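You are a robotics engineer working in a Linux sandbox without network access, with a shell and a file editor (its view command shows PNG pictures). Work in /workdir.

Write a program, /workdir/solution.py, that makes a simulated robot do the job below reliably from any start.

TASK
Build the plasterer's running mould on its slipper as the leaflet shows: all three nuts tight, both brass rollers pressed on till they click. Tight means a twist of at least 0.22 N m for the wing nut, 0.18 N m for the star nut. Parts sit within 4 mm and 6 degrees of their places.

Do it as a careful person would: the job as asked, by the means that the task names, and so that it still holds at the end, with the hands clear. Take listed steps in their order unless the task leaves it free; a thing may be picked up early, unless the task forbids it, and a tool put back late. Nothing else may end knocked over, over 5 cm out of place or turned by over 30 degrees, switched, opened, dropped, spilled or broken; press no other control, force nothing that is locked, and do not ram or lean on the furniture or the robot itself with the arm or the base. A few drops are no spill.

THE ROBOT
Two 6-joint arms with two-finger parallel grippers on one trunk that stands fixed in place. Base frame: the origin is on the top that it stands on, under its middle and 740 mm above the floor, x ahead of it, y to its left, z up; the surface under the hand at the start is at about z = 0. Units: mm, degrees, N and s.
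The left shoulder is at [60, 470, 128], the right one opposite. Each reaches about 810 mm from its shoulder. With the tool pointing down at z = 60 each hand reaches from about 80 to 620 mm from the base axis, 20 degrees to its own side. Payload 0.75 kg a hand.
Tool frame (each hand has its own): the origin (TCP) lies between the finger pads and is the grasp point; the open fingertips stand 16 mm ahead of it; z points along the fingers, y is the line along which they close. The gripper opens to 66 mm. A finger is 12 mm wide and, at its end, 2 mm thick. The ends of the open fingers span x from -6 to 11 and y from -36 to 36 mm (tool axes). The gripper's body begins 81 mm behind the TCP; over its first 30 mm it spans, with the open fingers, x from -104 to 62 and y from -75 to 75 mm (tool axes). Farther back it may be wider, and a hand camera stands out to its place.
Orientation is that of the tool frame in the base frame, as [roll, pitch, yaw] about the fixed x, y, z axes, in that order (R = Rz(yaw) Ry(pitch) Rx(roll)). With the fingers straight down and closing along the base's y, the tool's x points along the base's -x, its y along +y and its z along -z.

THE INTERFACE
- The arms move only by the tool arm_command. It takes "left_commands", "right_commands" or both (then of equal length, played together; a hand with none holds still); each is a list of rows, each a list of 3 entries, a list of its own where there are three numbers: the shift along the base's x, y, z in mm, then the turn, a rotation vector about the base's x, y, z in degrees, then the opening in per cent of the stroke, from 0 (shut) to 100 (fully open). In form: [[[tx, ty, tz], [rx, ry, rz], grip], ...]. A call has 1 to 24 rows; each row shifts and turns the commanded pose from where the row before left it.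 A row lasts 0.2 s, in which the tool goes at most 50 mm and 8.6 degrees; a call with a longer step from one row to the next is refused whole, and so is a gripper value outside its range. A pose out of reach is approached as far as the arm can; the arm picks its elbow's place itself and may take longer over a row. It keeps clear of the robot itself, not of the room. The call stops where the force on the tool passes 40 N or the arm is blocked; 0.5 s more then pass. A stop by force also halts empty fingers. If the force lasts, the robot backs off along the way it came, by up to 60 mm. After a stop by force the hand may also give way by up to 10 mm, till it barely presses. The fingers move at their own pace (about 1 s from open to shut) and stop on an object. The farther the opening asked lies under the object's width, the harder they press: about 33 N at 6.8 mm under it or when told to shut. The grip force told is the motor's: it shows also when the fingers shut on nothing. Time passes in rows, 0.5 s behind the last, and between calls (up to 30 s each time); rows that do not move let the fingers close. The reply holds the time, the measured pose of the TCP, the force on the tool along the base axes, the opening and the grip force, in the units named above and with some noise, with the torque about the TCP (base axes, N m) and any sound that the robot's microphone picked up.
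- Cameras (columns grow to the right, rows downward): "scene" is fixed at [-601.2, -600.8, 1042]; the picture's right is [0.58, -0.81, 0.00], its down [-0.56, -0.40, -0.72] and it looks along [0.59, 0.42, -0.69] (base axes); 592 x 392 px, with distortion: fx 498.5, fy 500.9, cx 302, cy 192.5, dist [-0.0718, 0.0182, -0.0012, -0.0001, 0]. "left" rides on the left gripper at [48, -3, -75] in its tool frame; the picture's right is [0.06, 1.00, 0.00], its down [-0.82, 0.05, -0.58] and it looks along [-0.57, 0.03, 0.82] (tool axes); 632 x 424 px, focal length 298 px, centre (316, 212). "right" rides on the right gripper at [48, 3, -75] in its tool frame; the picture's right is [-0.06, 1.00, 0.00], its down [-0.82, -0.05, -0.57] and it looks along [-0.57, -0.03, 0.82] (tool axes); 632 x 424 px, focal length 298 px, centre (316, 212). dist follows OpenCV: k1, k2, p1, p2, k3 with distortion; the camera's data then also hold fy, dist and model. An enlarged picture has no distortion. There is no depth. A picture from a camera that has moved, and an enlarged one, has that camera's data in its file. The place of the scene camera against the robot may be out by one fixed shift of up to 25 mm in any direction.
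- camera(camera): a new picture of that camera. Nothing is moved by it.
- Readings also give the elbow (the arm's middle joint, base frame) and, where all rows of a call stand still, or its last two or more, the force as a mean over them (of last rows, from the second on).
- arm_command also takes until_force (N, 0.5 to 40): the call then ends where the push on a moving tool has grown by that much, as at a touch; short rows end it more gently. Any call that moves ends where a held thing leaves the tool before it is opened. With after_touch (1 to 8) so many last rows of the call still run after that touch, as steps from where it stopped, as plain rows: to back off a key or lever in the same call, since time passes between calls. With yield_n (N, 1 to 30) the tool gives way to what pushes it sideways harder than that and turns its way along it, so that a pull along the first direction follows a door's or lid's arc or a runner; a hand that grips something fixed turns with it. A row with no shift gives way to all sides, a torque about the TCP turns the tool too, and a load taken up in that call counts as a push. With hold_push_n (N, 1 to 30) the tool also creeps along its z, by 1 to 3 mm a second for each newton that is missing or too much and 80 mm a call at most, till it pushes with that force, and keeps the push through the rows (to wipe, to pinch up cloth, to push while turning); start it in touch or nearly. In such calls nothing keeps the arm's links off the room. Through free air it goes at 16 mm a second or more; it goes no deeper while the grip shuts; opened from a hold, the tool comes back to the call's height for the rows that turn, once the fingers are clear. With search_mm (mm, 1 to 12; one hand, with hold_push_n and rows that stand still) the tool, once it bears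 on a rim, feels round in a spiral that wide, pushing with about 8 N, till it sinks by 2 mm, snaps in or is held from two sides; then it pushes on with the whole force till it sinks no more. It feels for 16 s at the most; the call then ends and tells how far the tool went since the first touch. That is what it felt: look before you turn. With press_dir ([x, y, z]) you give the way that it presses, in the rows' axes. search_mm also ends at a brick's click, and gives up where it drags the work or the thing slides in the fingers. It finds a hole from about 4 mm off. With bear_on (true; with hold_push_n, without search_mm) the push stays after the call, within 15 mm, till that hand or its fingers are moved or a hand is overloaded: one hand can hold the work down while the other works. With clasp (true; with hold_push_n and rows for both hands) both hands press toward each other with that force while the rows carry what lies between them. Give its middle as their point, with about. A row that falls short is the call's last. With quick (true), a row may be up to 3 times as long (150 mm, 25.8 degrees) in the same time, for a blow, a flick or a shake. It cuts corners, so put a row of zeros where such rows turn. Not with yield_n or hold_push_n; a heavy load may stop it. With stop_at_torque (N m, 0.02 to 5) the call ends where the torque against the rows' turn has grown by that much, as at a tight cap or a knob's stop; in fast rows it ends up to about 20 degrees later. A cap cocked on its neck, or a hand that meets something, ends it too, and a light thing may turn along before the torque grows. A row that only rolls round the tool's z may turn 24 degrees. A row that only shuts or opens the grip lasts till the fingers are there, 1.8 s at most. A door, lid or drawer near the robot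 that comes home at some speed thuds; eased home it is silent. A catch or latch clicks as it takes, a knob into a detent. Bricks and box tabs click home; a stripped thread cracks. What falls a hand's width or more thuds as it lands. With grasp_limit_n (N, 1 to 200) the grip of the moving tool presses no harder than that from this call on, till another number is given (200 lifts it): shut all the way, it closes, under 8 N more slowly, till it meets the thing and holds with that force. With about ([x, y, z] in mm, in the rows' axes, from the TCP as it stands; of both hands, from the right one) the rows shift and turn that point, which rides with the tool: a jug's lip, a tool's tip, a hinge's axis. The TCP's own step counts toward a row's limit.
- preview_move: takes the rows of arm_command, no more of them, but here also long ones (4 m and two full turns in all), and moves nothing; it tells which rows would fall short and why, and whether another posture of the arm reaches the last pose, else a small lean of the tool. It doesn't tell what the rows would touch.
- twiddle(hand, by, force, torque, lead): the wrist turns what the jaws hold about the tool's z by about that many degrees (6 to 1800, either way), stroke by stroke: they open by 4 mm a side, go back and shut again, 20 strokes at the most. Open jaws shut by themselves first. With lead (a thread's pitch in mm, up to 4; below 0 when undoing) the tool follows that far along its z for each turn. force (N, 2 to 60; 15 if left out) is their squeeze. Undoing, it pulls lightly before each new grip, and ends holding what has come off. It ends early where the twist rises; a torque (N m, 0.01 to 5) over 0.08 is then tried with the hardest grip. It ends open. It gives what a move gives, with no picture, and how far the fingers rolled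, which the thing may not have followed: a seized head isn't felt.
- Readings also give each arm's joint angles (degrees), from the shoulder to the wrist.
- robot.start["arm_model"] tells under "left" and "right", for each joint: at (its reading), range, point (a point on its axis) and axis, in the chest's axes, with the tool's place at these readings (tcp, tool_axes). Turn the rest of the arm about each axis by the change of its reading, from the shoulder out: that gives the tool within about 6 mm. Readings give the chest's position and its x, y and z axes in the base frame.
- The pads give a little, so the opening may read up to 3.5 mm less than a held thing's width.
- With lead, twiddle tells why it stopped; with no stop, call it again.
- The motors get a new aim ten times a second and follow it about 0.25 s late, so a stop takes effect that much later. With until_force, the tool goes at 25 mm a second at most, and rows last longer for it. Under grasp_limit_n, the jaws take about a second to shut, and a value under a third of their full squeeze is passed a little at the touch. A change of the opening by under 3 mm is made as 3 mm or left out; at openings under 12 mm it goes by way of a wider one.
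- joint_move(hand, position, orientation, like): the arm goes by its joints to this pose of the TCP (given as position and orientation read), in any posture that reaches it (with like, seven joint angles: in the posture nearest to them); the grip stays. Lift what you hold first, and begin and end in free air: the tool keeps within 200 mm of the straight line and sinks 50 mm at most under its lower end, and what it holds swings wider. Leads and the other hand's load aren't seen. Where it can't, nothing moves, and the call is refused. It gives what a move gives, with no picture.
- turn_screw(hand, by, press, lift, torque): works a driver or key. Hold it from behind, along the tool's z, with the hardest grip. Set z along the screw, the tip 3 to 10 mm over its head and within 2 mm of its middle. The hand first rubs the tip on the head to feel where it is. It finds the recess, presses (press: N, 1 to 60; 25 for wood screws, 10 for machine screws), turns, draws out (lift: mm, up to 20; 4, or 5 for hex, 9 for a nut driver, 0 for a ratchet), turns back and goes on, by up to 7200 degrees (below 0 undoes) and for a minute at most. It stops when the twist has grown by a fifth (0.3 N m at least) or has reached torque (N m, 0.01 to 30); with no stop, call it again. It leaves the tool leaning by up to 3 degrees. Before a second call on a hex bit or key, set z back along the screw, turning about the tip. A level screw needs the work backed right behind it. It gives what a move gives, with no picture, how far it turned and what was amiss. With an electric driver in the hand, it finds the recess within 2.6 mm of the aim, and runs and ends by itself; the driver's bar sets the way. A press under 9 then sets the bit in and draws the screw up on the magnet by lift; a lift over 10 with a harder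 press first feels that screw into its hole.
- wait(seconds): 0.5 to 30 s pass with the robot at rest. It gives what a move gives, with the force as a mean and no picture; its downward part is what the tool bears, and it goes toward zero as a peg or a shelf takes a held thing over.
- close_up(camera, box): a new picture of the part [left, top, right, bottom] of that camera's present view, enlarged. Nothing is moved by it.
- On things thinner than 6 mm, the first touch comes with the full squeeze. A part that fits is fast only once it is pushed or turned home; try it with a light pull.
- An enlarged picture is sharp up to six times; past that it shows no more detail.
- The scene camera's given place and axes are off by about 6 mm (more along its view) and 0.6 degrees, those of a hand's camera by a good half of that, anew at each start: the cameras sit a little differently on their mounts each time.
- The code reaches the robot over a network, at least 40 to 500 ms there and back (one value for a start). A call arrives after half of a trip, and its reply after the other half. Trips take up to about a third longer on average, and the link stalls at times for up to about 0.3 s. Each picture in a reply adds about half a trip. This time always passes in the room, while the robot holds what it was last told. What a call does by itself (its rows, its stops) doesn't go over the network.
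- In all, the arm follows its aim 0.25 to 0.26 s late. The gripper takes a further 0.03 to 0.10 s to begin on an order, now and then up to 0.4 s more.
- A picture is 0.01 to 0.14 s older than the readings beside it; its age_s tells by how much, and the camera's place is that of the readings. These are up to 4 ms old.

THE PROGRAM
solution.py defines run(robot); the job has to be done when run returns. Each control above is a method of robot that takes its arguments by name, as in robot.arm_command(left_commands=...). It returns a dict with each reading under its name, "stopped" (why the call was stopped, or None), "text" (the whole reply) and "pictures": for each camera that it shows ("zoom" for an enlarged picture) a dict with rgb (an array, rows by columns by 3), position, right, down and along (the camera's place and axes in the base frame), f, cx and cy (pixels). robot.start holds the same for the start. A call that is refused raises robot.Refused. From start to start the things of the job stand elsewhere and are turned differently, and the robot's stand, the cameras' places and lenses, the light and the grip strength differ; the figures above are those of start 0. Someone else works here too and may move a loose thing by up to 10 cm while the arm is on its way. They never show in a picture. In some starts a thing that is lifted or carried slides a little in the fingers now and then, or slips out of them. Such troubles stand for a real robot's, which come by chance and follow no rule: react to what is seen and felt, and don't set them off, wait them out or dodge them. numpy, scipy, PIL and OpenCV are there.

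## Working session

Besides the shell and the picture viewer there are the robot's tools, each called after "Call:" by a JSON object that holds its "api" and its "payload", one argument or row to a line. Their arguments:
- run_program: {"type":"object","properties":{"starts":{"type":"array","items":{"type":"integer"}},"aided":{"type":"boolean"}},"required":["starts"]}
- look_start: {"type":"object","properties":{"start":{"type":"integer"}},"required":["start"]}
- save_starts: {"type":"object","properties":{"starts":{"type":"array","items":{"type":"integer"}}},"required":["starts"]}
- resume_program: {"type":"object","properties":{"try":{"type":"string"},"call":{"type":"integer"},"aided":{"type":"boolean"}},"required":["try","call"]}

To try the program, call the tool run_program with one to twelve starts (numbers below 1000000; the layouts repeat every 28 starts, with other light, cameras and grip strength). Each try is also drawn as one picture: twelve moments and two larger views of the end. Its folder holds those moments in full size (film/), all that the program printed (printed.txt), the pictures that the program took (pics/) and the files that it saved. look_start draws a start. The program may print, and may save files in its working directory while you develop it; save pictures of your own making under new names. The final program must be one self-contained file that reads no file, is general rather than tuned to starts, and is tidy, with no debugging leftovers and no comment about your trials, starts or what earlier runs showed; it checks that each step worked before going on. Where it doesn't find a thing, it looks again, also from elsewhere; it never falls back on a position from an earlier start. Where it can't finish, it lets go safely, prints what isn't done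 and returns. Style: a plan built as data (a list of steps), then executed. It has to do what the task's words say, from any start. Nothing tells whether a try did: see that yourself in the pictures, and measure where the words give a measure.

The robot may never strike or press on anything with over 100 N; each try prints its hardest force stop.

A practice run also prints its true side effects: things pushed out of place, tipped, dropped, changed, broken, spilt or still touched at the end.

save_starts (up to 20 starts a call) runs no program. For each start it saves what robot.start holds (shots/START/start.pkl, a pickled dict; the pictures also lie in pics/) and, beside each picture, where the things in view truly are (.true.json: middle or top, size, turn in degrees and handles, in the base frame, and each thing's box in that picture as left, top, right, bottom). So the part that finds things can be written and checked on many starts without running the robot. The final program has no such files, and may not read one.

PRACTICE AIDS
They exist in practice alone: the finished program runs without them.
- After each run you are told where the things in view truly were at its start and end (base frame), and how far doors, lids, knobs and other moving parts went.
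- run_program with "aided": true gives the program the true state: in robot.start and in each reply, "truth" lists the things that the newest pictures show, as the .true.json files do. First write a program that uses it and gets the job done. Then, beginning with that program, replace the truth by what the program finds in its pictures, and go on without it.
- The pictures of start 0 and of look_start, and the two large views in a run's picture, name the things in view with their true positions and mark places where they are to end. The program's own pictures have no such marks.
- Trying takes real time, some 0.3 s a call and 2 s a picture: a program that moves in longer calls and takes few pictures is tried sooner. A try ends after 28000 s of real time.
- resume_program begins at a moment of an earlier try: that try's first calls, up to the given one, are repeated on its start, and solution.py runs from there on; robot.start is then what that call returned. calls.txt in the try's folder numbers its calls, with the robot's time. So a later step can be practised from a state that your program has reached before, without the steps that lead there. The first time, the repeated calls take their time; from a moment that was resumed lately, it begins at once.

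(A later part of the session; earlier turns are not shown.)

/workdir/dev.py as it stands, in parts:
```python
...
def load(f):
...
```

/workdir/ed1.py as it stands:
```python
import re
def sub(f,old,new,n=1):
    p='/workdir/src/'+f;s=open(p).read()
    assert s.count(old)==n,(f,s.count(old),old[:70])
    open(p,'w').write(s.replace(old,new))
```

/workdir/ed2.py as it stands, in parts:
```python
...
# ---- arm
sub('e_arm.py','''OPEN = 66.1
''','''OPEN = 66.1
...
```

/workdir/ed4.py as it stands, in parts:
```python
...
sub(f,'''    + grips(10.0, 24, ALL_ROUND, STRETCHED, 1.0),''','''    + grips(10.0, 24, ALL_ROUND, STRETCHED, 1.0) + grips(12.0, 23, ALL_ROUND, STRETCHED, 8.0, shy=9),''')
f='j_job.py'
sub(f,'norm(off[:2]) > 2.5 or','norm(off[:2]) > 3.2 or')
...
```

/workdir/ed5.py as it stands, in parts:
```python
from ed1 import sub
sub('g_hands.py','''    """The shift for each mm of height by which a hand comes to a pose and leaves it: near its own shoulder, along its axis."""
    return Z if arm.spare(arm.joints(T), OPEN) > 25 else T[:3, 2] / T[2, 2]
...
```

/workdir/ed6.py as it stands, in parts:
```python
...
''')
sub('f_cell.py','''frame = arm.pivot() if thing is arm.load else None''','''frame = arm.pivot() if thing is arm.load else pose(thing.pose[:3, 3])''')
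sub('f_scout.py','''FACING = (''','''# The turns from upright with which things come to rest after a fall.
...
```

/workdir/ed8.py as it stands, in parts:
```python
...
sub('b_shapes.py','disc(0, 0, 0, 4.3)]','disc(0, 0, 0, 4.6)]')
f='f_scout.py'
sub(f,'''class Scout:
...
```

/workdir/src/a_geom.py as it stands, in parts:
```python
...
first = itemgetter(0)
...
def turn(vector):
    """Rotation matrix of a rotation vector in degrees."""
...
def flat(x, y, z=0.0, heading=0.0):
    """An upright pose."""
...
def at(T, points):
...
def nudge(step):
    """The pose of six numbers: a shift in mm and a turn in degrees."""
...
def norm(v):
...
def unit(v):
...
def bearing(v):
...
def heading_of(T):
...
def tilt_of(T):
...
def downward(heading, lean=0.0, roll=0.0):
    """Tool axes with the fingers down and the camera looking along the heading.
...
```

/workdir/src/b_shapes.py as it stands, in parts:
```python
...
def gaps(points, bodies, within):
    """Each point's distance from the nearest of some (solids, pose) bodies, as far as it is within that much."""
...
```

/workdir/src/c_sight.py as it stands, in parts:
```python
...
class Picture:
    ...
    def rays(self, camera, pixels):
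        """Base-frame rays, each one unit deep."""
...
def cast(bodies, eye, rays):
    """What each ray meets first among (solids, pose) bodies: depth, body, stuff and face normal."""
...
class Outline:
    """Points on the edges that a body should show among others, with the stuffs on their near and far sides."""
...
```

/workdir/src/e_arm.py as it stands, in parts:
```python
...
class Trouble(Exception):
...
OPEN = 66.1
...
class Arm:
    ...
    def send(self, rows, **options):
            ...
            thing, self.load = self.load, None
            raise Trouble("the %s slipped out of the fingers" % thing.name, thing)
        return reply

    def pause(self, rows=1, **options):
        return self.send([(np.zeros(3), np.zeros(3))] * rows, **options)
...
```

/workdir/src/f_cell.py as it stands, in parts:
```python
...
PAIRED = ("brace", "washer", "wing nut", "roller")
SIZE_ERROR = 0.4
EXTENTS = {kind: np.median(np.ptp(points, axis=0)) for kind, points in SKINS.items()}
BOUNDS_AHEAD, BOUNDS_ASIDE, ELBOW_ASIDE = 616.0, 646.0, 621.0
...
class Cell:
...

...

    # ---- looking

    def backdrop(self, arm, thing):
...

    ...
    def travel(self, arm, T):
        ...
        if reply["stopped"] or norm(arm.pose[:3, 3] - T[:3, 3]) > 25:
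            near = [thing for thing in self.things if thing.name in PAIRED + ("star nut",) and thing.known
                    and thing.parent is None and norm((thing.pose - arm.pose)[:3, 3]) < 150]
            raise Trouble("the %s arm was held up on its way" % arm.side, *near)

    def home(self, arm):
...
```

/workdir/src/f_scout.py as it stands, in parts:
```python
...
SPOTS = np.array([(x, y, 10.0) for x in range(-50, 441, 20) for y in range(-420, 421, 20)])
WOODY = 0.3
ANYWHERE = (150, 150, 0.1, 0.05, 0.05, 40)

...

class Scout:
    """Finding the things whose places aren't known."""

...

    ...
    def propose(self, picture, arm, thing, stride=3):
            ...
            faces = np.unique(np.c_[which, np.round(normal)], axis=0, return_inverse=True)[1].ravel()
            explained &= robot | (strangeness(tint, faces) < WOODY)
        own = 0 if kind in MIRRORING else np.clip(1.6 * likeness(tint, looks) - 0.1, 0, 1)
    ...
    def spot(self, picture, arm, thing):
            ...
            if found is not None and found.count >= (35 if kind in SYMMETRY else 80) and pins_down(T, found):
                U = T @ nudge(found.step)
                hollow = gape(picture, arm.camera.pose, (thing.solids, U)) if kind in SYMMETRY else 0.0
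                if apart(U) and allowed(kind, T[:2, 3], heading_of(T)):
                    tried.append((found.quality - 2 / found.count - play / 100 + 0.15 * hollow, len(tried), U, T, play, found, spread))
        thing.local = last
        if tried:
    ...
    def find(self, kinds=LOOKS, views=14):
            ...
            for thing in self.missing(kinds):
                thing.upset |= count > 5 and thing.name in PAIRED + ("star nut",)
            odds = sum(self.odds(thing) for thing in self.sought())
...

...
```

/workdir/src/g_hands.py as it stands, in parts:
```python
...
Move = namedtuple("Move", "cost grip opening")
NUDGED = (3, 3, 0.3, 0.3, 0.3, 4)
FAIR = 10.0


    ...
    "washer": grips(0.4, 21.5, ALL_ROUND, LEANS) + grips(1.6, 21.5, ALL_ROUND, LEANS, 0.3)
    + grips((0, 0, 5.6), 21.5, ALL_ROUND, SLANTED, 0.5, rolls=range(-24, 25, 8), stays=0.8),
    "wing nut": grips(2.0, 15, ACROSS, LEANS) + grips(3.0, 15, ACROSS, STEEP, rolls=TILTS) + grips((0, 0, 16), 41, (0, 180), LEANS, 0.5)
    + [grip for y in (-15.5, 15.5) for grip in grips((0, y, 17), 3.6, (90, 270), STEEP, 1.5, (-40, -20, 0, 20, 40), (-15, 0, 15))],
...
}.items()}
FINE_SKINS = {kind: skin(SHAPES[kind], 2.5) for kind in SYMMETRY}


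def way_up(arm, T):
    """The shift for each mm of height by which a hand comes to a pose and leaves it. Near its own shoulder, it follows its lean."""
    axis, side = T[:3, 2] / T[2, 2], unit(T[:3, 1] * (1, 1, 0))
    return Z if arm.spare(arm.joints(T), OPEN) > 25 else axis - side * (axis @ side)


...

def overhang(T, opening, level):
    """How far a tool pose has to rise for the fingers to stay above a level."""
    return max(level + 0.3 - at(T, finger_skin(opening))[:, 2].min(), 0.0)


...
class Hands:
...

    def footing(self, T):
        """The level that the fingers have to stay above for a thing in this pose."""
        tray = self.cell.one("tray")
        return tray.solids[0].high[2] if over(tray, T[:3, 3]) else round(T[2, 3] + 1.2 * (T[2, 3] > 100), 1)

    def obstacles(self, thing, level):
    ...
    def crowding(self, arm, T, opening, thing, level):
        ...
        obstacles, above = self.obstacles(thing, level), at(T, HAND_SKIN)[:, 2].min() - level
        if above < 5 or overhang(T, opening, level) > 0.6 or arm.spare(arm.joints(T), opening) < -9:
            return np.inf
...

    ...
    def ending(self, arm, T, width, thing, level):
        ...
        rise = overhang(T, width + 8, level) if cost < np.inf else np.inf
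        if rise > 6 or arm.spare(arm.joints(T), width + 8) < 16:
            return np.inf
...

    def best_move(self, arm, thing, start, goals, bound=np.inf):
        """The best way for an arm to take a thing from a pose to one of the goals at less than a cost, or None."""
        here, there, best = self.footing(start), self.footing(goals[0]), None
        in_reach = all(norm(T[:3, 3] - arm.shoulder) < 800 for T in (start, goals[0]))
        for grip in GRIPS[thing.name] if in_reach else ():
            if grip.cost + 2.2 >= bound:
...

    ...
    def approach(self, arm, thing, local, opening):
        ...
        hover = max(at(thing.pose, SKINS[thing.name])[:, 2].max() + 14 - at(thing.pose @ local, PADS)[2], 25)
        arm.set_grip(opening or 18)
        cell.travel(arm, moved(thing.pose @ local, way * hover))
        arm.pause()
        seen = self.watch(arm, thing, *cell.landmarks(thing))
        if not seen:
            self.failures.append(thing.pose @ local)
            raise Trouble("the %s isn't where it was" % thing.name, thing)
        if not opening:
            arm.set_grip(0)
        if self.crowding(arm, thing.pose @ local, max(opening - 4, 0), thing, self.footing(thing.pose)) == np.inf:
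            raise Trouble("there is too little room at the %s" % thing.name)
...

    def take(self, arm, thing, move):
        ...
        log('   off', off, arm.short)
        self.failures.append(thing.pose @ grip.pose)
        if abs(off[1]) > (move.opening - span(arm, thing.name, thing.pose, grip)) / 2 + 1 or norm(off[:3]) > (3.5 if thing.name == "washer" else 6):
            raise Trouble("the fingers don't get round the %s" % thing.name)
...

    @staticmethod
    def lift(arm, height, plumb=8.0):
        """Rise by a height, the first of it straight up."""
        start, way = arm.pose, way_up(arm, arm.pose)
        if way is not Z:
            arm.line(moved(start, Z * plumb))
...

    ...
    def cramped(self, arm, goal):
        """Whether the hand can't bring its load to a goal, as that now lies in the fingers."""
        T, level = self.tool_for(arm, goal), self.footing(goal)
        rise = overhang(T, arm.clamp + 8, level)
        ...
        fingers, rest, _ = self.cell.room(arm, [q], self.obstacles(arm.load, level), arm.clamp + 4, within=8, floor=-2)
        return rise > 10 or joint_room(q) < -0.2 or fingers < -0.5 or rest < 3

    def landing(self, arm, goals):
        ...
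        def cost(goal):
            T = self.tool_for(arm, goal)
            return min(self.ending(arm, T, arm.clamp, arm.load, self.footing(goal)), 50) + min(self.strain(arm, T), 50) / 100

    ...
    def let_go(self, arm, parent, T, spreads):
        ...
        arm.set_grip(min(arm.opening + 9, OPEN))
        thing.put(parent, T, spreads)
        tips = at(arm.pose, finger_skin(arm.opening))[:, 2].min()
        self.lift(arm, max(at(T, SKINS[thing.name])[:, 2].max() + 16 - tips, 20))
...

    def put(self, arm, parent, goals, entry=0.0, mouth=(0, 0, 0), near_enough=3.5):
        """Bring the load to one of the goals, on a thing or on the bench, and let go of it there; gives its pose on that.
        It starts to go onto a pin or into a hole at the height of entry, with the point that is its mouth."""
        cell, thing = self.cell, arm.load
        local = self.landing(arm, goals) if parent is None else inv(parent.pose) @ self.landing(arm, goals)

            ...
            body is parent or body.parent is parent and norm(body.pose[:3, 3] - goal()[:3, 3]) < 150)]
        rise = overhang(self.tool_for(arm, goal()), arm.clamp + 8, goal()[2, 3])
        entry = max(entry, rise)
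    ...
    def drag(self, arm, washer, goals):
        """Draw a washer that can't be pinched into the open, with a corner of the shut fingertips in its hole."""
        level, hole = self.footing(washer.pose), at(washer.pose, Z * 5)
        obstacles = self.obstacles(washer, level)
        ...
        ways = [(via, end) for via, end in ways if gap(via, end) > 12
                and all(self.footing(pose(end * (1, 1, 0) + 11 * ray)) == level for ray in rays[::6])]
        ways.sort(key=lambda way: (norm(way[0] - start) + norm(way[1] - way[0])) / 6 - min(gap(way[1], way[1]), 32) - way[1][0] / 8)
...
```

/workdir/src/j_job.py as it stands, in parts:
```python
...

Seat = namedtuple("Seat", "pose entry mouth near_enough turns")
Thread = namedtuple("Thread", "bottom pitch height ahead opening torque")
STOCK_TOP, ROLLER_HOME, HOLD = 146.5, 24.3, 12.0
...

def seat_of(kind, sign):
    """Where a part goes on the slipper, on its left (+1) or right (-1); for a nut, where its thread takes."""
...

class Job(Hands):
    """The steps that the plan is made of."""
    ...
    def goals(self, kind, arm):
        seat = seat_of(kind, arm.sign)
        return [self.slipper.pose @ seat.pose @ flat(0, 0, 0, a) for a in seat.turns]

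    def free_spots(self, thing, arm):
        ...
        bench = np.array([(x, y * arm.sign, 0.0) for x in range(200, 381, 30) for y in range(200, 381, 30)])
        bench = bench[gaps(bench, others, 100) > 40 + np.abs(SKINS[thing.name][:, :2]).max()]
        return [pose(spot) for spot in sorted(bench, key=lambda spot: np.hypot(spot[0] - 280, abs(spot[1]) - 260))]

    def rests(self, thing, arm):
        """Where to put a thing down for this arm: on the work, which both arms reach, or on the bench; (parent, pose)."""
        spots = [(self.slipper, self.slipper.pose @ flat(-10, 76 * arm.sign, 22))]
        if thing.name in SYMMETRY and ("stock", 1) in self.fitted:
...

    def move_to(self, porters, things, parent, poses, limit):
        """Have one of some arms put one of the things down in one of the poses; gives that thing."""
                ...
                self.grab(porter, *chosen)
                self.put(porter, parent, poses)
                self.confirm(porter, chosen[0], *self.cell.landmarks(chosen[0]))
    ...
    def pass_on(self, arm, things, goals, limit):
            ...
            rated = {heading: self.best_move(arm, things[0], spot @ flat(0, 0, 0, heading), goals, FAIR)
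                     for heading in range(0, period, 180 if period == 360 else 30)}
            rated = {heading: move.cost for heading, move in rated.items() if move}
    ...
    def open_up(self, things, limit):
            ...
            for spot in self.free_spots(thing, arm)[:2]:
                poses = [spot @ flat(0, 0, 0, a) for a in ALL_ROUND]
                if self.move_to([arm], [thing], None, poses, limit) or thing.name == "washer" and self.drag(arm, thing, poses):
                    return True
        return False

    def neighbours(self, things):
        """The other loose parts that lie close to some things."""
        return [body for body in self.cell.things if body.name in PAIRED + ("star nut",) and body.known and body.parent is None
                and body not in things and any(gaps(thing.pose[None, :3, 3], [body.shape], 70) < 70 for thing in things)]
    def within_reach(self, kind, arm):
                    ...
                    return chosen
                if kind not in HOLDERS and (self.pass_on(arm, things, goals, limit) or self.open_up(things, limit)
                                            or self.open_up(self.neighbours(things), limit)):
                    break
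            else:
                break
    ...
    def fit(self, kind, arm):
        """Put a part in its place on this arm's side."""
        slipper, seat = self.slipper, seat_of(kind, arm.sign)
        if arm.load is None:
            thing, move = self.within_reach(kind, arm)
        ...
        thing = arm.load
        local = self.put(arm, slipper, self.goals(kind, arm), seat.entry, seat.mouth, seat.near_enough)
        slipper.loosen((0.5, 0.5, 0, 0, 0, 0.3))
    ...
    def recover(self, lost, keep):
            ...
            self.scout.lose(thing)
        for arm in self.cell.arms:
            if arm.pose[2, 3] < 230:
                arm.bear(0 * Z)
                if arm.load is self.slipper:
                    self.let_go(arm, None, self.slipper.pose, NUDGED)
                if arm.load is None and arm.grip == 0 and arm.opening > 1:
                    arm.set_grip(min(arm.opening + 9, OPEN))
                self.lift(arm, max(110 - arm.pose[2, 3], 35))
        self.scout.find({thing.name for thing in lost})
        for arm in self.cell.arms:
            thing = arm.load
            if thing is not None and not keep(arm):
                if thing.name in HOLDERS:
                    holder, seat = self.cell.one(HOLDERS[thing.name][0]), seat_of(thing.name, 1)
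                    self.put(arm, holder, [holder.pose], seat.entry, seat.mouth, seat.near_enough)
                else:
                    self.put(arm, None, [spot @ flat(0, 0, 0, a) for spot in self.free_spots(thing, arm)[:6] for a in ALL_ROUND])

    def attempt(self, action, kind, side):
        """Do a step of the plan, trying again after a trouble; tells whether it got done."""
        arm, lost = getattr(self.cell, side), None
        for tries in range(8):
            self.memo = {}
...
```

View /workdir/v/m.png

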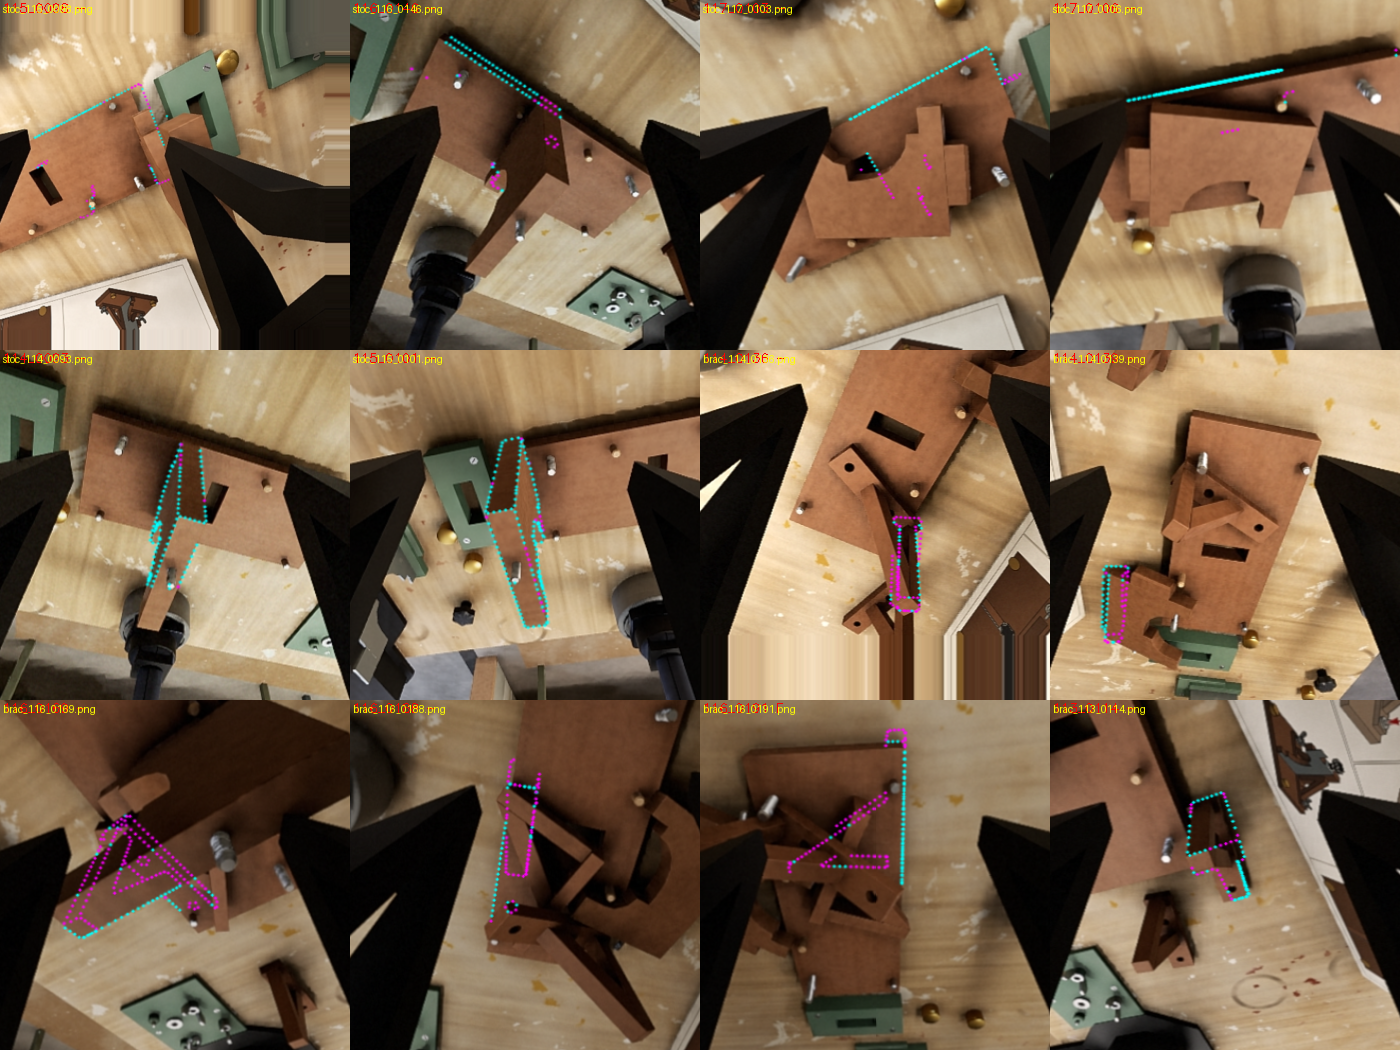

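```bash
cd /workdir; cat > ed9.py <<'E'
from ed1 import sub
f='f_scout.py'
sub(f,'''class Scout:
''','''def borrowed(picture, camera, body, others):
    """The share of a body's edges that lie where the others would show an edge anyway."""
    edges = Outline(picture, camera, body, others, 6.0)
    sides = [cast(others, camera[:3, 3], picture.rays(camera, edges.pixels + step * edges.across)) for step in (-4, 4)]
    (_, _, near, near_normal), (_, _, far, far_normal) = sides
    return ((near != far) | ((near_normal * far_normal).sum(1) < 0.6)).sum() / max(len(near), 1)


class Scout:
''')
sub(f,'''                U = T @ nudge(found.step)
                hollow = gape(picture, arm.camera.pose, (thing.solids, U)) if kind in SYMMETRY else 0.0
                if apart(U) and allowed(kind, T[:2, 3], heading_of(T)):
                    tried.append((found.quality - 2 / found.count - play / 100 + 0.15 * hollow, len(tried), U, T, play, found, spread))
''','''                U, quality = T @ nudge(found.step), found.quality - 2 / found.count - play / 100
                if kind in SYMMETRY:
                    quality += 0.25 * gape(picture, arm.camera.pose, (thing.solids, U))
                elif thing.upset:
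                    quality -= max(borrowed(picture, arm.camera.pose, (thing.solids, U), self.cell.backdrop(arm, thing)) - 0.15, 0)
                if apart(U) and allowed(kind, T[:2, 3], heading_of(T)):
                    tried.append((quality, len(tried), U, T, play, found, spread))
''')
E
python3 ed9.py; (python3 t50.py 0/1 stock > a.log &) ; V=1 python3 t50.py 0/1 0339 1097 0749| grep -v "q 0.[0-3]\|None" | cut -c1-170;  python3 t50.py 0/1 template; cat a.log; cd v/d; python3 ../../mont.py ../m.png 3 1.3 star_120_0339.png star_90_1097.png star_112_0749.png
```

```text
   spot star nut lie 1 5 [ 67.78  51.56  20.02  38.24 104.3   89.87] q 0.45 n 183 [-1.12  2.57  1.31  0.13  0.34 -2.85]
star nut 112_0749  t 90 ----- q0.52 p5 t96 d6 | q0.50 p0 t178 d5 17s
   spot wing nut lie 2 0 [111.81  -3.12  11.56 -94.04  81.04  61.07] q 0.52 n 137 [ 3.95  0.71  1.91 -1.14 -3.13  2.56]
   spot wing nut lie 2 5 [111.03  -3.08   3.64 -87.77  77.05  70.11] q 0.73 n 147 [  2.84   0.39   0.06   1.19 -17.33   3.26]
   spot wing nut lie 1 0 [111.86  -4.15   7.88 -75.42  65.11  75.42] q 0.79 n 150 [ 5.65  0.96  0.19  0.05 -0.84  2.43]
   spot wing nut lie 1 5 [110.67  -4.03   1.32 -71.44  68.31  80.25] q 0.77 n 163 [ 1.23  0.04  0.05  0.08 -0.28  1.34]
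   spot wing nut lie 1 0 [112.    -4.22   7.88 -75.53  65.03  75.53] q 0.79 n 150 [ 5.6   1.08  0.28  0.2  -0.83  2.32]
   spot wing nut lie 1 5 [110.65  -3.97  -0.83 -72.44  67.74  80.07] q 0.77 n 164 [-0.48  0.23  0.06  0.66 -0.58  1.94]
   spot wing nut lie 2 0 [112.17  -3.01  11.56 -94.61  80.59  61.44] q 0.54 n 137 [ 4.43  1.03  2.07 -0.86 -3.14  3.23]
   spot wing nut lie 2 5 [110.98  -4.22   1.79 -72.72  67.28  78.1 ] q 0.77 n 163 [ 2.1   0.33  0.28 -0.25 -0.95  3.18]
   spot wing nut lie 1 0 [112.14  -4.09   7.88 -75.37  65.14  75.37] q 0.80 n 138 [ 5.88  1.23  0.19 -0.02 -2.32  2.62]
   spot wing nut lie 3 0 [132.89  13.01   5.21  34.81 -29.28 -76.27] q 0.41 n 110 [ 0.48  3.33  3.37 -1.91  0.55 -0.84]
   FOUND wing nut [111.83  -4.12   7.66 -72.43  65.6   78.47]
wing nut 116_0339  t 90 FOUND q0.79 p0 t88 d9 | q0.40 p0 t40 d16 14s
   spot star nut lie 3 0 [160.48  28.41  51.02 149.98 -99.52  -0.  ] q 0.45 n 225 [-0.89 -0.59 -1.31  0.54 -1.3   2.61]
   spot star nut lie 3 5 [ 160.74   30.42   53.52  141.17 -108.41   -9.34] q 0.45 n 227 [-0.76 -0.22 -1.02 -0.26  0.81 -1.35]
   spot star nut lie 0 0 [160.77  38.34  22.04   0.     0.    81.89] q 0.59 n 202 [ -9.65  -1.36 -15.46   0.01  -0.14  -0.02]
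   spot star nut lie 0 5 [160.92  27.77   4.86   1.09  -1.7   82.11] q 0.79 n 154 [-0.56  0.01 -0.65  0.18  0.17 -0.02]
   spot star nut lie 2 5 [ 160.83    1.21   16.74  -22.68 -100.38 -124.61] q 0.59 n 114 [ 0.7  -0.46 -0.35 -0.63 -0.62  1.23]
   spot star nut lie 1 0 [159.66  16.16  37.46  10.18 122.31 122.31] q 0.52 n 165 [-0.13 -1.02 -0.8   1.99  0.05  0.96]
   spot star nut lie 1 5 [161.63  44.44  23.68  95.25  18.55 -23.06] q 0.49 n 184 [-0.82  1.68 -1.31 -0.04  1.47  0.7 ]
star nut 120_0339  t180 ----- q0.73 p5 t2 d19 | q0.69 p0 t179 d2 17s
   spot star nut lie 2 5 [192.95  87.64  33.1   -4.42 103.36 144.11] q 0.45 n 155 [-0.86  1.02  3.    1.24  0.44 -1.23]
star nut 90_1097   t 67 ----- q0.44 p0 t90 d13 | q0.41 p0 t177 d3 16s
template 112_0656  t 89 ----- q0.15 p0 t0 d217 | q0.10 p0 t93 d265 19s
template 112_0659  t 89 ----- | 12s
template 113_0301  t 90 ----- q0.87 p0 t90 d3 | q0.83 p5 t8 d92 12s
template 113_0304  t 90 FOUND q0.92 p0 t90 d4 | q0.59 p0 t89 d27 11s
template 114_0322  t 98 FOUND q0.85 p5 t98 d7 | q0.20 p0 t0 d87 17s
template 114_0325  t 98 FOUND q0.78 p5 t99 d5 | q0.42 p5 t89 d23 15s
template 115_0375  t 80 FOUND q0.80 p5 t78 d2 | q0.66 p0 t82 d24 11s
template 115_0378  t 80 ----- q0.20 p0 t77 d220 | q0.18 p0 t0 d222 16s
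template 116_0364  t 90 FOUND q0.81 p0 t90 d9 | q0.45 p0 t89 d36 13s
template 116_0367  t 90 FOUND q0.87 p0 t90 d9 | q0.63 p0 t90 d37 7s
template 117_0364  t100 FOUND q0.73 p5 t100 d3 | q0.48 p0 t80 d31 14s
template 117_0367  t100 FOUND q0.82 p5 t101 d2 | q0.52 p5 t81 d32 8s
template 119_0681  t 90 FOUND q0.78 p5 t93 d7 | q0.53 p5 t14 d72 11s
template 119_0684  t 90 FOUND q0.83 p0 t90 d7 | q0.24 p5 t84 d206 15s
template 120_0312  t 90 FOUND q0.78 p0 t90 d2 | q0.63 p0 t88 d29 11s
template 120_0315  t 90 FOUND q0.90 p0 t90 d3 | q0.50 p0 t89 d29 17s
template 68_0763   t 98 ----- q0.15 p5 t14 d101 | q0.02 p5 t29 d176 15s
template 68_0766   t 98 ----- q0.44 p0 t82 d30 | q0.16 p0 t0 d191 15s
template 90_1024   t 81 ----- q0.48 p0 t0 d103 | 5s
template 90_1027   t 81 FOUND q0.83 p0 t82 d5 | q0.31 p0 t89 d23 15s
stock    113_0089  t101 FOUND q0.84 p5 t101 d4 | q0.40 p5 t80 d14 22s
stock    113_0092  t101 FOUND q0.88 p0 t101 d6 | q0.39 p5 t92 d78 21s
stock    114_0090  t  0 ----- q0.92 p0 t0 d5 | q0.27 p0 t96 d76 26s
stock    114_0093  t  0 ----- q0.91 p0 t0 d6 | q0.20 p5 t72 d79 26s
stock    115_0098  t  0 ----- q0.61 p0 t0 d2 | q0.36 p0 t90 d73 24s
stock    115_0101  t  0 FOUND q0.90 p0 t0 d2 | q0.68 p5 t88 d88 23s
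stock    116_0143  t  0 FOUND q0.85 p0 t0 d8 | q0.30 p0 t92 d108 22s
stock    116_0146  t  0 ----- q0.58 p5 t91 d63 | q0.55 p5 t90 d62 21s
stock    117_0103  t 98 FOUND q0.71 p5 t97 d3 | q0.44 p0 t94 d18 24s
stock    117_0106  t 98 ----- q0.58 p0 t82 d2 | q0.54 p0 t91 d67 23s
stock    120_0065  t  0 ----- q0.95 p0 t0 d2 | q0.25 p0 t91 d92 25s
stock    120_0068  t  0 FOUND q0.85 p5 t0 d4 | q0.52 p5 t86 d73 22s
```

View /workdir/v/m.png

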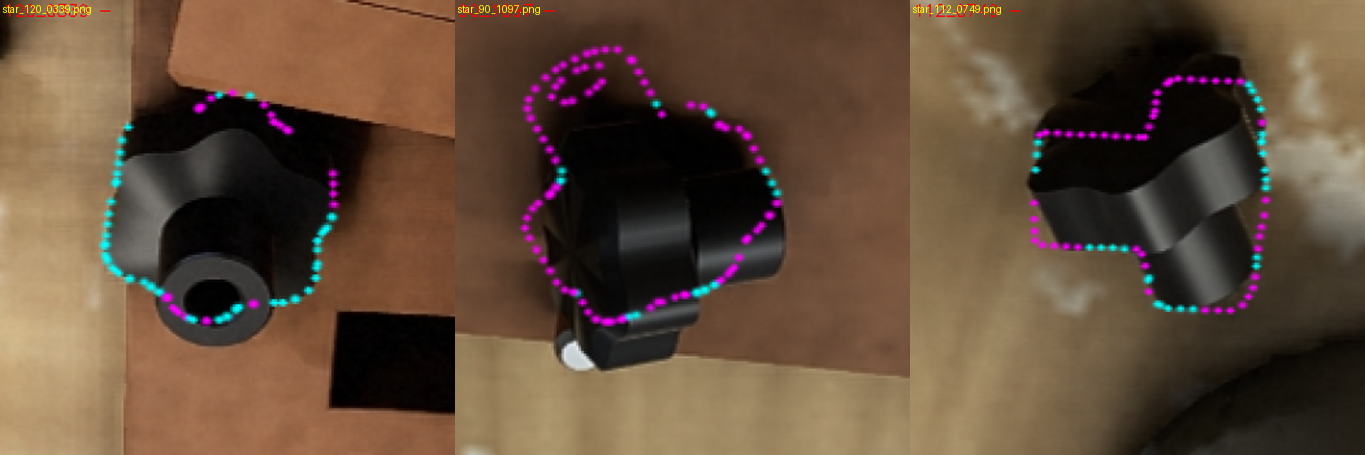

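```bash
cd /workdir; cat > ed10.py <<'E'
from ed1 import sub
f='f_scout.py'
sub(f,'''                    quality += 0.25 * gape(picture, arm.camera.pose, (thing.solids, U))
''','''                    sunk = gaps(at(U, CORNERS[kind]), self.cell.around(arm), 1) < -6
                    quality += 0.25 * gape(picture, arm.camera.pose, (thing.solids, U)) - (sunk.mean() > 0.12)
''')
sub(f,'strangeness(tint, faces) < WOODY','strangeness(tint, faces) < 0.3')
sub(f,'WOODY = 0.3\n','')
# force stops
sub('e_arm.py','''            raise Trouble("the %s slipped out of the fingers" % thing.name, thing)
''','''            raise Trouble("the %s slipped out of the fingers" % thing.name, thing)
        if "force on the tool" in str(reply["stopped"]):
            raise Trouble("the %s hand met something" % self.side, *self.cell.at_hand(self))
''')
f='f_cell.py'
sub(f,'''    # ---- looking
''','''    def at_hand(self, arm):
        """The loose parts that a hand may have touched."""
        return [thing for thing in self.things if thing.name in LOOSE and thing.known
                and thing.parent is None and norm((thing.pose - arm.pose)[:3, 3]) < 150]

    # ---- looking
''')
sub(f,'''            near = [thing for thing in self.things if thing.name in PAIRED + ("star nut",) and thing.known
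                    and thing.parent is None and norm((thing.pose - arm.pose)[:3, 3]) < 150]
            raise Trouble("the %s arm was held up on its way" % arm.side, *near)
''','''            raise Trouble("the %s arm was held up on its way" % arm.side, *self.at_hand(arm))
''')
sub(f,'''SIZE_ERROR = 0.4
''','''LOOSE = PAIRED + ("star nut",)
SIZE_ERROR = 0.4
''')
sub('f_scout.py','thing.name in PAIRED + ("star nut",)','thing.name in LOOSE')
sub('j_job.py','body.name in PAIRED + ("star nut",)','body.name in LOOSE')

f='g_hands.py'
sub(f,'''rolls=range(-24, 25, 8), stays=0.8)''','''rolls=range(-24, 25, 8), stays=0.8)
    + grips((0, 0, 5.6), 21.5, ALL_ROUND, SLANTED, 1.5, rolls=(-32, 32), stays=0.8)''')
sub(f,'''FINE_SKINS = {''','''FINE_SKINS = {''')
sub(f,'''

def way_up(arm, T):''','''

def righting(kind, *jaws):
    """Grips from all sides that fingers can get to, for jaws of (point, width, headings, cost)."""
    def free(grip):
        points = at(grip.pose, np.vstack([finger_skin(min(grip.width + 7, OPEN)), HAND_SKIN]))
        return kind in SYMMETRY or gaps(points, [(SHAPES[kind], np.eye(4))], 1).min() > 0.5

    return [grip._replace(cost=cost) for point, width, headings, cost in jaws
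            for grip in grips(point, width, headings, np.arange(-150, 151, 7.5)) if free(grip)]


ALONG_X, ALONG_Y = (90, 270), (0, 180)
RIGHTING = {kind: righting(kind, *jaws) for kind, jaws in {
    "stock": [((26.5, 0, 58), 57.5, ALONG_X, 0.3), ((26.5, 0, 62), 57, ALONG_X, 0), ((12, 0, 133), 6, ALONG_X, 3)],
    "template": [((11, 2, 125), 30, ALONG_X, 0), ((-42.5, -10.75, 138), 25, ALONG_X, 0)],
    "brace": [((0, 49.25, 22), 13.5, ALONG_Y, 0), ((0, 23, 54), 15.8, ALONG_X, 0)],
    "wing nut": [((x, 0, 16), 41, ALONG_Y, abs(x) / 4) for x in (-3.5, -2, 0, 2, 3.5)] + [((0, 0, 7), 15, ACROSS, 0)]
    + [((0, y, 17), 3.6, ALONG_X, 1.5) for y in (-15.5, 15.5)],
    "star nut": [((0, 0, 21), 31, range(0, 360, 15), 0)],
    "roller": [((0, 0, 9), 24, range(0, 360, 15), 0)],
}.items()}


def slant(axes):
    """How ill it suits the fingers to point and close along these axes (any number of sets) as they take or let go."""
    lean, roll = np.degrees(np.arccos(np.clip(-axes[..., 2, 2], -1, 1))), np.degrees(np.abs(axes[..., 2, 1]))
    return np.where((lean < 63) & (roll < 25), (lean / 35) ** 2 + roll / 8, np.inf)


def fallen(kind, T):
    return kind in RIGHTING and tilt_of(T) > 20


def grips_between(kind, start, goals):
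    """The grips by which to take a thing from a pose to one of some goals, the best first."""
    if not (fallen(kind, start) or fallen(kind, goals[0])):
        return GRIPS[kind]
    ends = np.array(goals)
    rated = [grip._replace(cost=grip.cost + slant(start @ grip.pose) + slant(ends @ grip.held).min()) for grip in RIGHTING[kind]]
    return sorted((grip for grip in rated if grip.cost < np.inf), key=first)


def laid(kind, spot, axes):
    """The pose in which a thing with these axes rests on a spot of the bench."""
    points = SKINS[kind] @ axes.T
    return pose(spot[:3, 3] - np.r_[(points.min(0) + points.max(0))[:2] / 2, points[:, 2].min()], axes)


def way_up(arm, T):''')
sub(f,'''    def footing(self, T):
        """The level that the fingers have to stay above for a thing in this pose."""
        tray = self.cell.one("tray")
        return tray.solids[0].high[2] if over(tray, T[:3, 3]) else round(T[2, 3] + 1.2 * (T[2, 3] > 100), 1)
''','''    def footing(self, thing, T):
        """The level that the fingers have to stay above for a thing in this pose."""
        tray, level = self.cell.one("tray"), at(T, SKINS[thing.name])[:, 2].min()
        if thing.name == "template" and not fallen(thing.name, T):
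            level += FLANGE
        if over(tray, T[:3, 3]):
            return tray.solids[0].high[2]
        return round(level + 1.2 * (level > 100), 1) if level > 4 else 0.0
''')
sub(f,'FAIR = 10.0\n','FAIR, FLANGE = 10.0, 123.5\n')
sub(f,'''        if rise > 6 or arm.spare''','''        if rise > (8 if level else 15) or arm.spare''')
sub(f,'''self.footing(start), self.footing(goals[0]), None''','''self.footing(thing, start), self.footing(thing, goals[0]), None''')
sub(f,'''for grip in GRIPS[thing.name] if in_reach else ():''','''for grip in grips_between(thing.name, start, goals) if in_reach else ():''')
sub(f,'''        if not seen:
            self.failures.append(thing.pose @ local)
''','''        if not seen:
''')
sub(f,'''        arm.set_grip(opening or 18)
''','''        self.failures.append(thing.pose @ local)
        arm.set_grip(opening or 18)
''')
sub(f,'thing, self.footing(thing.pose)) == np.inf','thing, self.footing(thing, thing.pose)) == np.inf')
sub(f,'''        self.failures.append(thing.pose @ grip.pose)
        if abs(off[1])''','''        if abs(off[1])''')
sub(f,'''        arm.set_grip(0)
        if not max(grip.width''','''        thing.upset = thing.name != "slipper"
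        arm.set_grip(0)
        if not max(grip.width''')
sub(f,'''    def lift(arm, height, plumb=8.0):
        """Rise by a height, the first of it straight up."""
        start, way = arm.pose, way_up(arm, arm.pose)
''','''    def lift(arm, height, plumb=8.0):
        """Rise by a height, the first of it straight up."""
        start, way = arm.pose, way_up(arm, arm.pose)
''')
sub(f,'T, level = self.tool_for(arm, goal), self.footing(goal)','T, level = self.tool_for(arm, goal), self.footing(arm.load, goal)')
sub(f,'return rise > 10 or joint_room','return rise > (11 if level else 19) or joint_room')
sub(f,'arm.load, self.footing(goal)), 50)','arm.load, self.footing(arm.load, goal)), 50)')
sub(f,'''        thing.put(parent, T, spreads)
        tips =''','''        thing.put(parent, T, spreads, pose(T[:3, 3]))
        rising = at(arm.pose, finger_skin(arm.opening)) + np.multiply.outer(range(0, 100, 6), Z)[:, None]
        if thing.name not in SYMMETRY and gaps(np.vstack(rising), [thing.shape], 1).min() < -1.5:
            arm.line(arm.pose @ pose(-Z * 50))
        tips =''')
sub(f,'''    def put(self, arm, parent, goals, entry=0.0, mouth=(0, 0, 0), near_enough=3.5):
        """Bring the load to one of the goals, on a thing or on the bench, and let go of it there; gives its pose on that.
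        It starts to go onto a pin or into a hole at the height of entry, with the point that is its mouth."""
        cell, thing = self.cell, arm.load
''','''    def put(self, arm, parent, goals, way_on=WayOn(0.0, (0, 0, 0), 3.5)):
        """Bring the load to one of the goals, on a thing or on the bench, and let go of it there; gives its pose on that."""
        cell, thing, (entry, mouth, near_enough) = self.cell, arm.load, way_on
''')
sub(f,'''NUDGED = (3''','''# A part starts to go onto its pin or into its hole at the height of entry, with the point that is its mouth.
WayOn = namedtuple("WayOn", "entry mouth near_enough")
NUDGED = (3''')
sub(f,'arm.clamp + 8, goal()[2, 3])','arm.clamp + 8, self.footing(thing, goal()))')
sub(f,'self.footing(washer.pose), at(washer','self.footing(washer, washer.pose), at(washer')
sub(f,'all(self.footing(pose(end * (1, 1, 0) + 11 * ray)) == level','all(self.footing(washer, pose(end * (1, 1, 0) + 11 * ray)) == level')
sub(f,'''def overhang(T, opening, level):
    """How far a tool pose has to rise for the fingers to stay above a level."""
    return max(level + 0.3 - at(T, finger_skin(opening))[:, 2].min(), 0.0)
''','''def overhang(T, opening, level):
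    """How far a tool pose has to rise for the fingers, and by more the hand, to stay above a level."""
    return max(level + 0.3 - at(T, finger_skin(opening))[:, 2].min(), level + 5.5 - at(T, HAND_SKIN)[:, 2].min(), 0.0)
''')
sub(f,'if above < 5 or overhang(T, opening, level) > 0.6 or','if overhang(T, opening, level) > 0.6 or')

f='j_job.py'
sub(f,'Seat = namedtuple("Seat", "pose entry mouth near_enough turns")\n','')
s=open('src/'+f).read();a=s.index('def seat_of');b=s.index('class Job')
s=s[:a].rstrip('\n')+'''
WAYS_ON = {"stock": WayOn(18.0, (0, 0, -18), 4.0), "brace": WayOn(31.0, (0, -41, 0), 4.0), "washer": WayOn(19.0, (0, 0, 0), 10.0),
           "wing nut": WayOn(6.5, (0, 0, 0), 3.5), "template": WayOn(16.5, (12, 0, FLANGE), 5.0),
           "star nut": WayOn(7.0, (0, 0, 0), 4.0), "roller": WayOn(8.5, (0, 0, 0), 5.0)}


def seat_of(kind, sign):
    """Where a part goes on the slipper, on its left (+1) or right (-1); for a nut, where its thread takes."""
    return flat(*{"stock": (0, 0, 22), "brace": (42, 65.8 * sign, 22, 90 + 90 * sign), "washer": (42, 107 * sign, 34),
                  "wing nut": (42, 107 * sign, 46.5), "template": (0, 0, 22), "star nut": (12, 0, 155),
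                  "roller": (-50, 115 * sign, 26)}[kind])


'''+s[b:]
open('src/'+f,'w').write(s)
sub(f,'''        seat = seat_of(kind, arm.sign)
        return [self.slipper.pose @ seat.pose @ flat(0, 0, 0, a) for a in seat.turns]
''','''        seat = self.slipper.pose @ seat_of(kind, arm.sign)
        return [seat @ flat(0, 0, 0, a) for a in ALL_ROUND] if kind in SYMMETRY else [seat]
''')
sub(f,'''        bench = bench[gaps(bench, others, 100) > 40 + np.abs(SKINS[thing.name][:, :2]).max()]
''','''        bench = bench[gaps(bench, others, 100) > min(40 + np.ptp(SKINS[thing.name], axis=0).max() / 2, 95)]
''')
sub(f,'''        """Where to put a thing down for this arm: on the work, which both arms reach, or on the bench; (parent, pose)."""
''','''        """Where to put a thing down for this arm: in its holder, on the work, which both arms reach, or on the bench; (parent, pose)."""
        if thing.name in HOLDERS:
            holder = self.cell.one(HOLDERS[thing.name][0])
            return [(holder, holder.pose)]
''')
sub(f,'''    def move_to(self, porters''','''    def store(self, arm, parent, poses):
        """Put the load down in one of some poses where it can wait."""
        kind = arm.load.name
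        self.put(arm, parent, poses, *[WAYS_ON[kind]] * (kind in HOLDERS and parent is not None))

    def move_to(self, porters''')
sub(f,'self.put(porter, parent, poses)','self.store(porter, parent, poses)')
sub(f,'''for heading in range(0, period, 180 if period == 360 else 30)}''','''for heading in range(0, period, {"brace": 180, "stock": 360, "template": 360}.get(things[0].name, 30))}''')
sub(f,'''                poses = [spot @ flat(0, 0, 0, a) for a in ALL_ROUND]
                if self.move_to([arm], [thing], None, poses, limit) or thing.name == "washer" and self.drag(arm, thing, poses):
                    return True
        return False
''','''                poses = [laid(thing.name, spot, turn(Z * a)) for a in ALL_ROUND]
                if thing.name not in HOLDERS and self.move_to([arm], [thing], None, poses, limit):
                    return True
                if thing.name == "washer" and self.drag(arm, thing, poses):
                    return True
                if fallen(thing.name, thing.pose) and self.move_to([arm], [thing], None, self.lying(thing, arm, spot), limit):
                    return True
        return False

    @staticmethod
    def lying(thing, arm, spot):
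        """Poses for a fallen thing to lie in with its top towards an arm, which then can stand it up."""
        lies = [lie for lie in LIES[thing.name] if abs(lie[2, 2]) < 0.2]
        lie = max(lies, key=lambda lie: lie[2] @ thing.pose[2, :3])
        heading = bearing(arm.shoulder - spot[:3, 3]) - bearing(lie[:, 2])
        spins = range(0, 360, 60) if thing.name in ("roller", "star nut") else [0]
        return [laid(thing.name, spot, turn(Z * (heading + off)) @ lie @ turn(Z * spin)) for off in (0, -20, 20) for spin in spins]
''')
sub(f,'''                if kind not in HOLDERS and (self.pass_on(arm, things, goals, limit) or self.open_up(things, limit)
                                            or self.open_up(self.neighbours(things), limit)):
                    break
''','''                if (self.pass_on(arm, things, goals, limit) or self.open_up(things, limit)
                        or self.open_up(self.neighbours(things), limit)):
                    break
''')
sub(f,'''        slipper, seat = self.slipper, seat_of(kind, arm.sign)
''','''        slipper = self.slipper
''')
sub(f,'self.goals(kind, arm), seat.entry, seat.mouth, seat.near_enough)','self.goals(kind, arm), WAYS_ON[kind])')
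s=open('src/'+f).read();a=s.index('        for arm in self.cell.arms:\n            thing = arm.load');b=s.index('    def attempt(')
s=s[:a]+'''        for arm in self.cell.arms:
            if arm.load is not None and not keep(arm):
                self.set_down(arm)

    def set_down(self, arm):
        """Put the load back in its holder, or else on the bench, as upright as the hand can bring it."""
        thing, hanging = arm.load, downward(0) @ arm.load.local[:3, :3]
        righted = unit(np.cross(hanging[:, 2], Z)) * tilt_of(hanging)
        places = [(holder, [T]) for holder, T in self.rests(thing, arm) if thing.name in HOLDERS]
        places += [(None, [laid(thing.name, spot, turn(Z * a) @ turn(share * righted) @ hanging)
                           for spot in self.free_spots(thing, arm)[:4] for a in ALL_ROUND[::2]]) for share in (1, 0.7, 0.4, 0)]
        for place in places:
            try:
                self.store(arm, *place)
                break
            except Trouble:
                if arm.load is None or place is places[-1]:
                    raise
        self.scout.lose(thing)

'''+s[b:]
open('src/'+f,'w').write(s)
sub(f,'for tries in range(8):','for tries in range(10):')
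E
python3 ed10.py; cat > t52.py <<'E'
import time;t0=time.time()
exec(open('off.py').read());print(time.time()-t0)
import collections
for k,v in RIGHTING.items():
    d=collections.defaultdict(list)
    for g in v:
        if k in SYMMETRY: continue
        z=g.pose[:3,2];ax=0 if abs(g.pose[0,1])>.9 else 1
        d[(tuple(at(g.pose,PADS).round(1)),round(g.pose[ax,1]))].append(round(np.degrees(np.arctan2(-z[1-ax],-z[2]))))
    print(k,len(v))
    for a,b in d.items(): print('  ',[float(x) for x in a[0]],a[1],sorted(b))
E
python3 t52.py
```

```text
2.3738620281219482
stock 110
   [26.5, 0.0, 58.0] -1 [-113, -105, -98, -90, -83, -75, -68, -60, 45, 52, 60, 68, 75, 82, 90, 97]
   [26.5, 0.0, 58.0] 1 [-97, -90, -82, -75, -68, -60, -52, -45, 60, 68, 75, 83, 90, 98, 105, 113]
   [26.5, 0.0, 62.0] -1 [-120, -113, -105, -98, -90, -83, -75, -68, 52, 60, 68, 75, 82, 90, 97, 105]
   [26.5, 0.0, 62.0] 1 [-105, -97, -90, -82, -75, -68, -60, -52, 68, 75, 83, 90, 98, 105, 113, 120]
   [12.0, 0.0, 133.0] -1 [-90, -83, -75, -68, -60, -53, -45, -38, -30, -23, -15, -7, 0, 7, 15, 22, 30, 38, 45, 52, 60, 68, 75]
   [12.0, 0.0, 133.0] 1 [-75, -68, -60, -52, -45, -38, -30, -22, -15, -7, 0, 7, 15, 23, 30, 38, 45, 53, 60, 68, 75, 83, 90]
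template 120
   [11.0, 2.0, 125.0] 1 [-22, -15, -7, 0, 7, 15, 23, 30, 38, 45, 53, 60, 68, 75, 83, 90, 98, 105, 113, 120, 128, 135, 142]
   [11.0, 2.0, 125.0] -1 [-45, -38, -30, -23, -15, -7, 0, 7, 15, 22, 30, 38, 45, 52, 60, 68, 75, 82, 90, 97, 105, 113, 120, 128, 135, 142, 150]
   [-42.5, -10.8, 138.0] -1 [-128, -120, -113, -105, -90, -83, -75, -68, -60, -53, -45, -38, -30, -23, -15, -7, 0, 7, 15, 22, 30, 38, 45, 52, 60, 68, 75, 82, 90, 97, 105, 113, 120, 128]
   [-42.5, -10.8, 138.0] 1 [-128, -113, -105, -97, -90, -82, -75, -68, -52, -45, -38, -30, -15, -7, 0, 7, 15, 23, 30, 38, 45, 53, 60, 68, 75, 83, 90, 98, 105, 113, 120, 128]
   [-42.5, -10.7, 138.0] -1 [-98]
   [-42.5, -10.7, 138.0] 1 [-120, -60, -22]
brace 88
   [0.0, 49.2, 22.0] 1 [-90, -83, -75, -68, -60, 52, 60, 68, 75, 82]
   [0.0, 49.2, 22.0] -1 [-82, -75, -68, -60, -52, 60, 68, 75, 83, 90]
   [0.0, 23.0, 54.0] -1 [-150, -142, -83, -75, -68, -60, -53, -45, -38, -30, -23, -15, -7, 0, 7, 15, 22, 30, 38, 45, 52, 60, 68, 75, 82, 90, 97, 105, 113, 120, 128, 135, 142, 150]
   [0.0, 23.0, 54.0] 1 [-97, -90, -82, -75, -68, -60, -52, -45, -38, -30, -22, -15, -7, 0, 7, 15, 23, 30, 38, 45, 53, 60, 68, 75, 83, 90, 98, 105, 113, 120, 128, 135, 142, 150]
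wing nut 1148
star nut 984
roller 984
```

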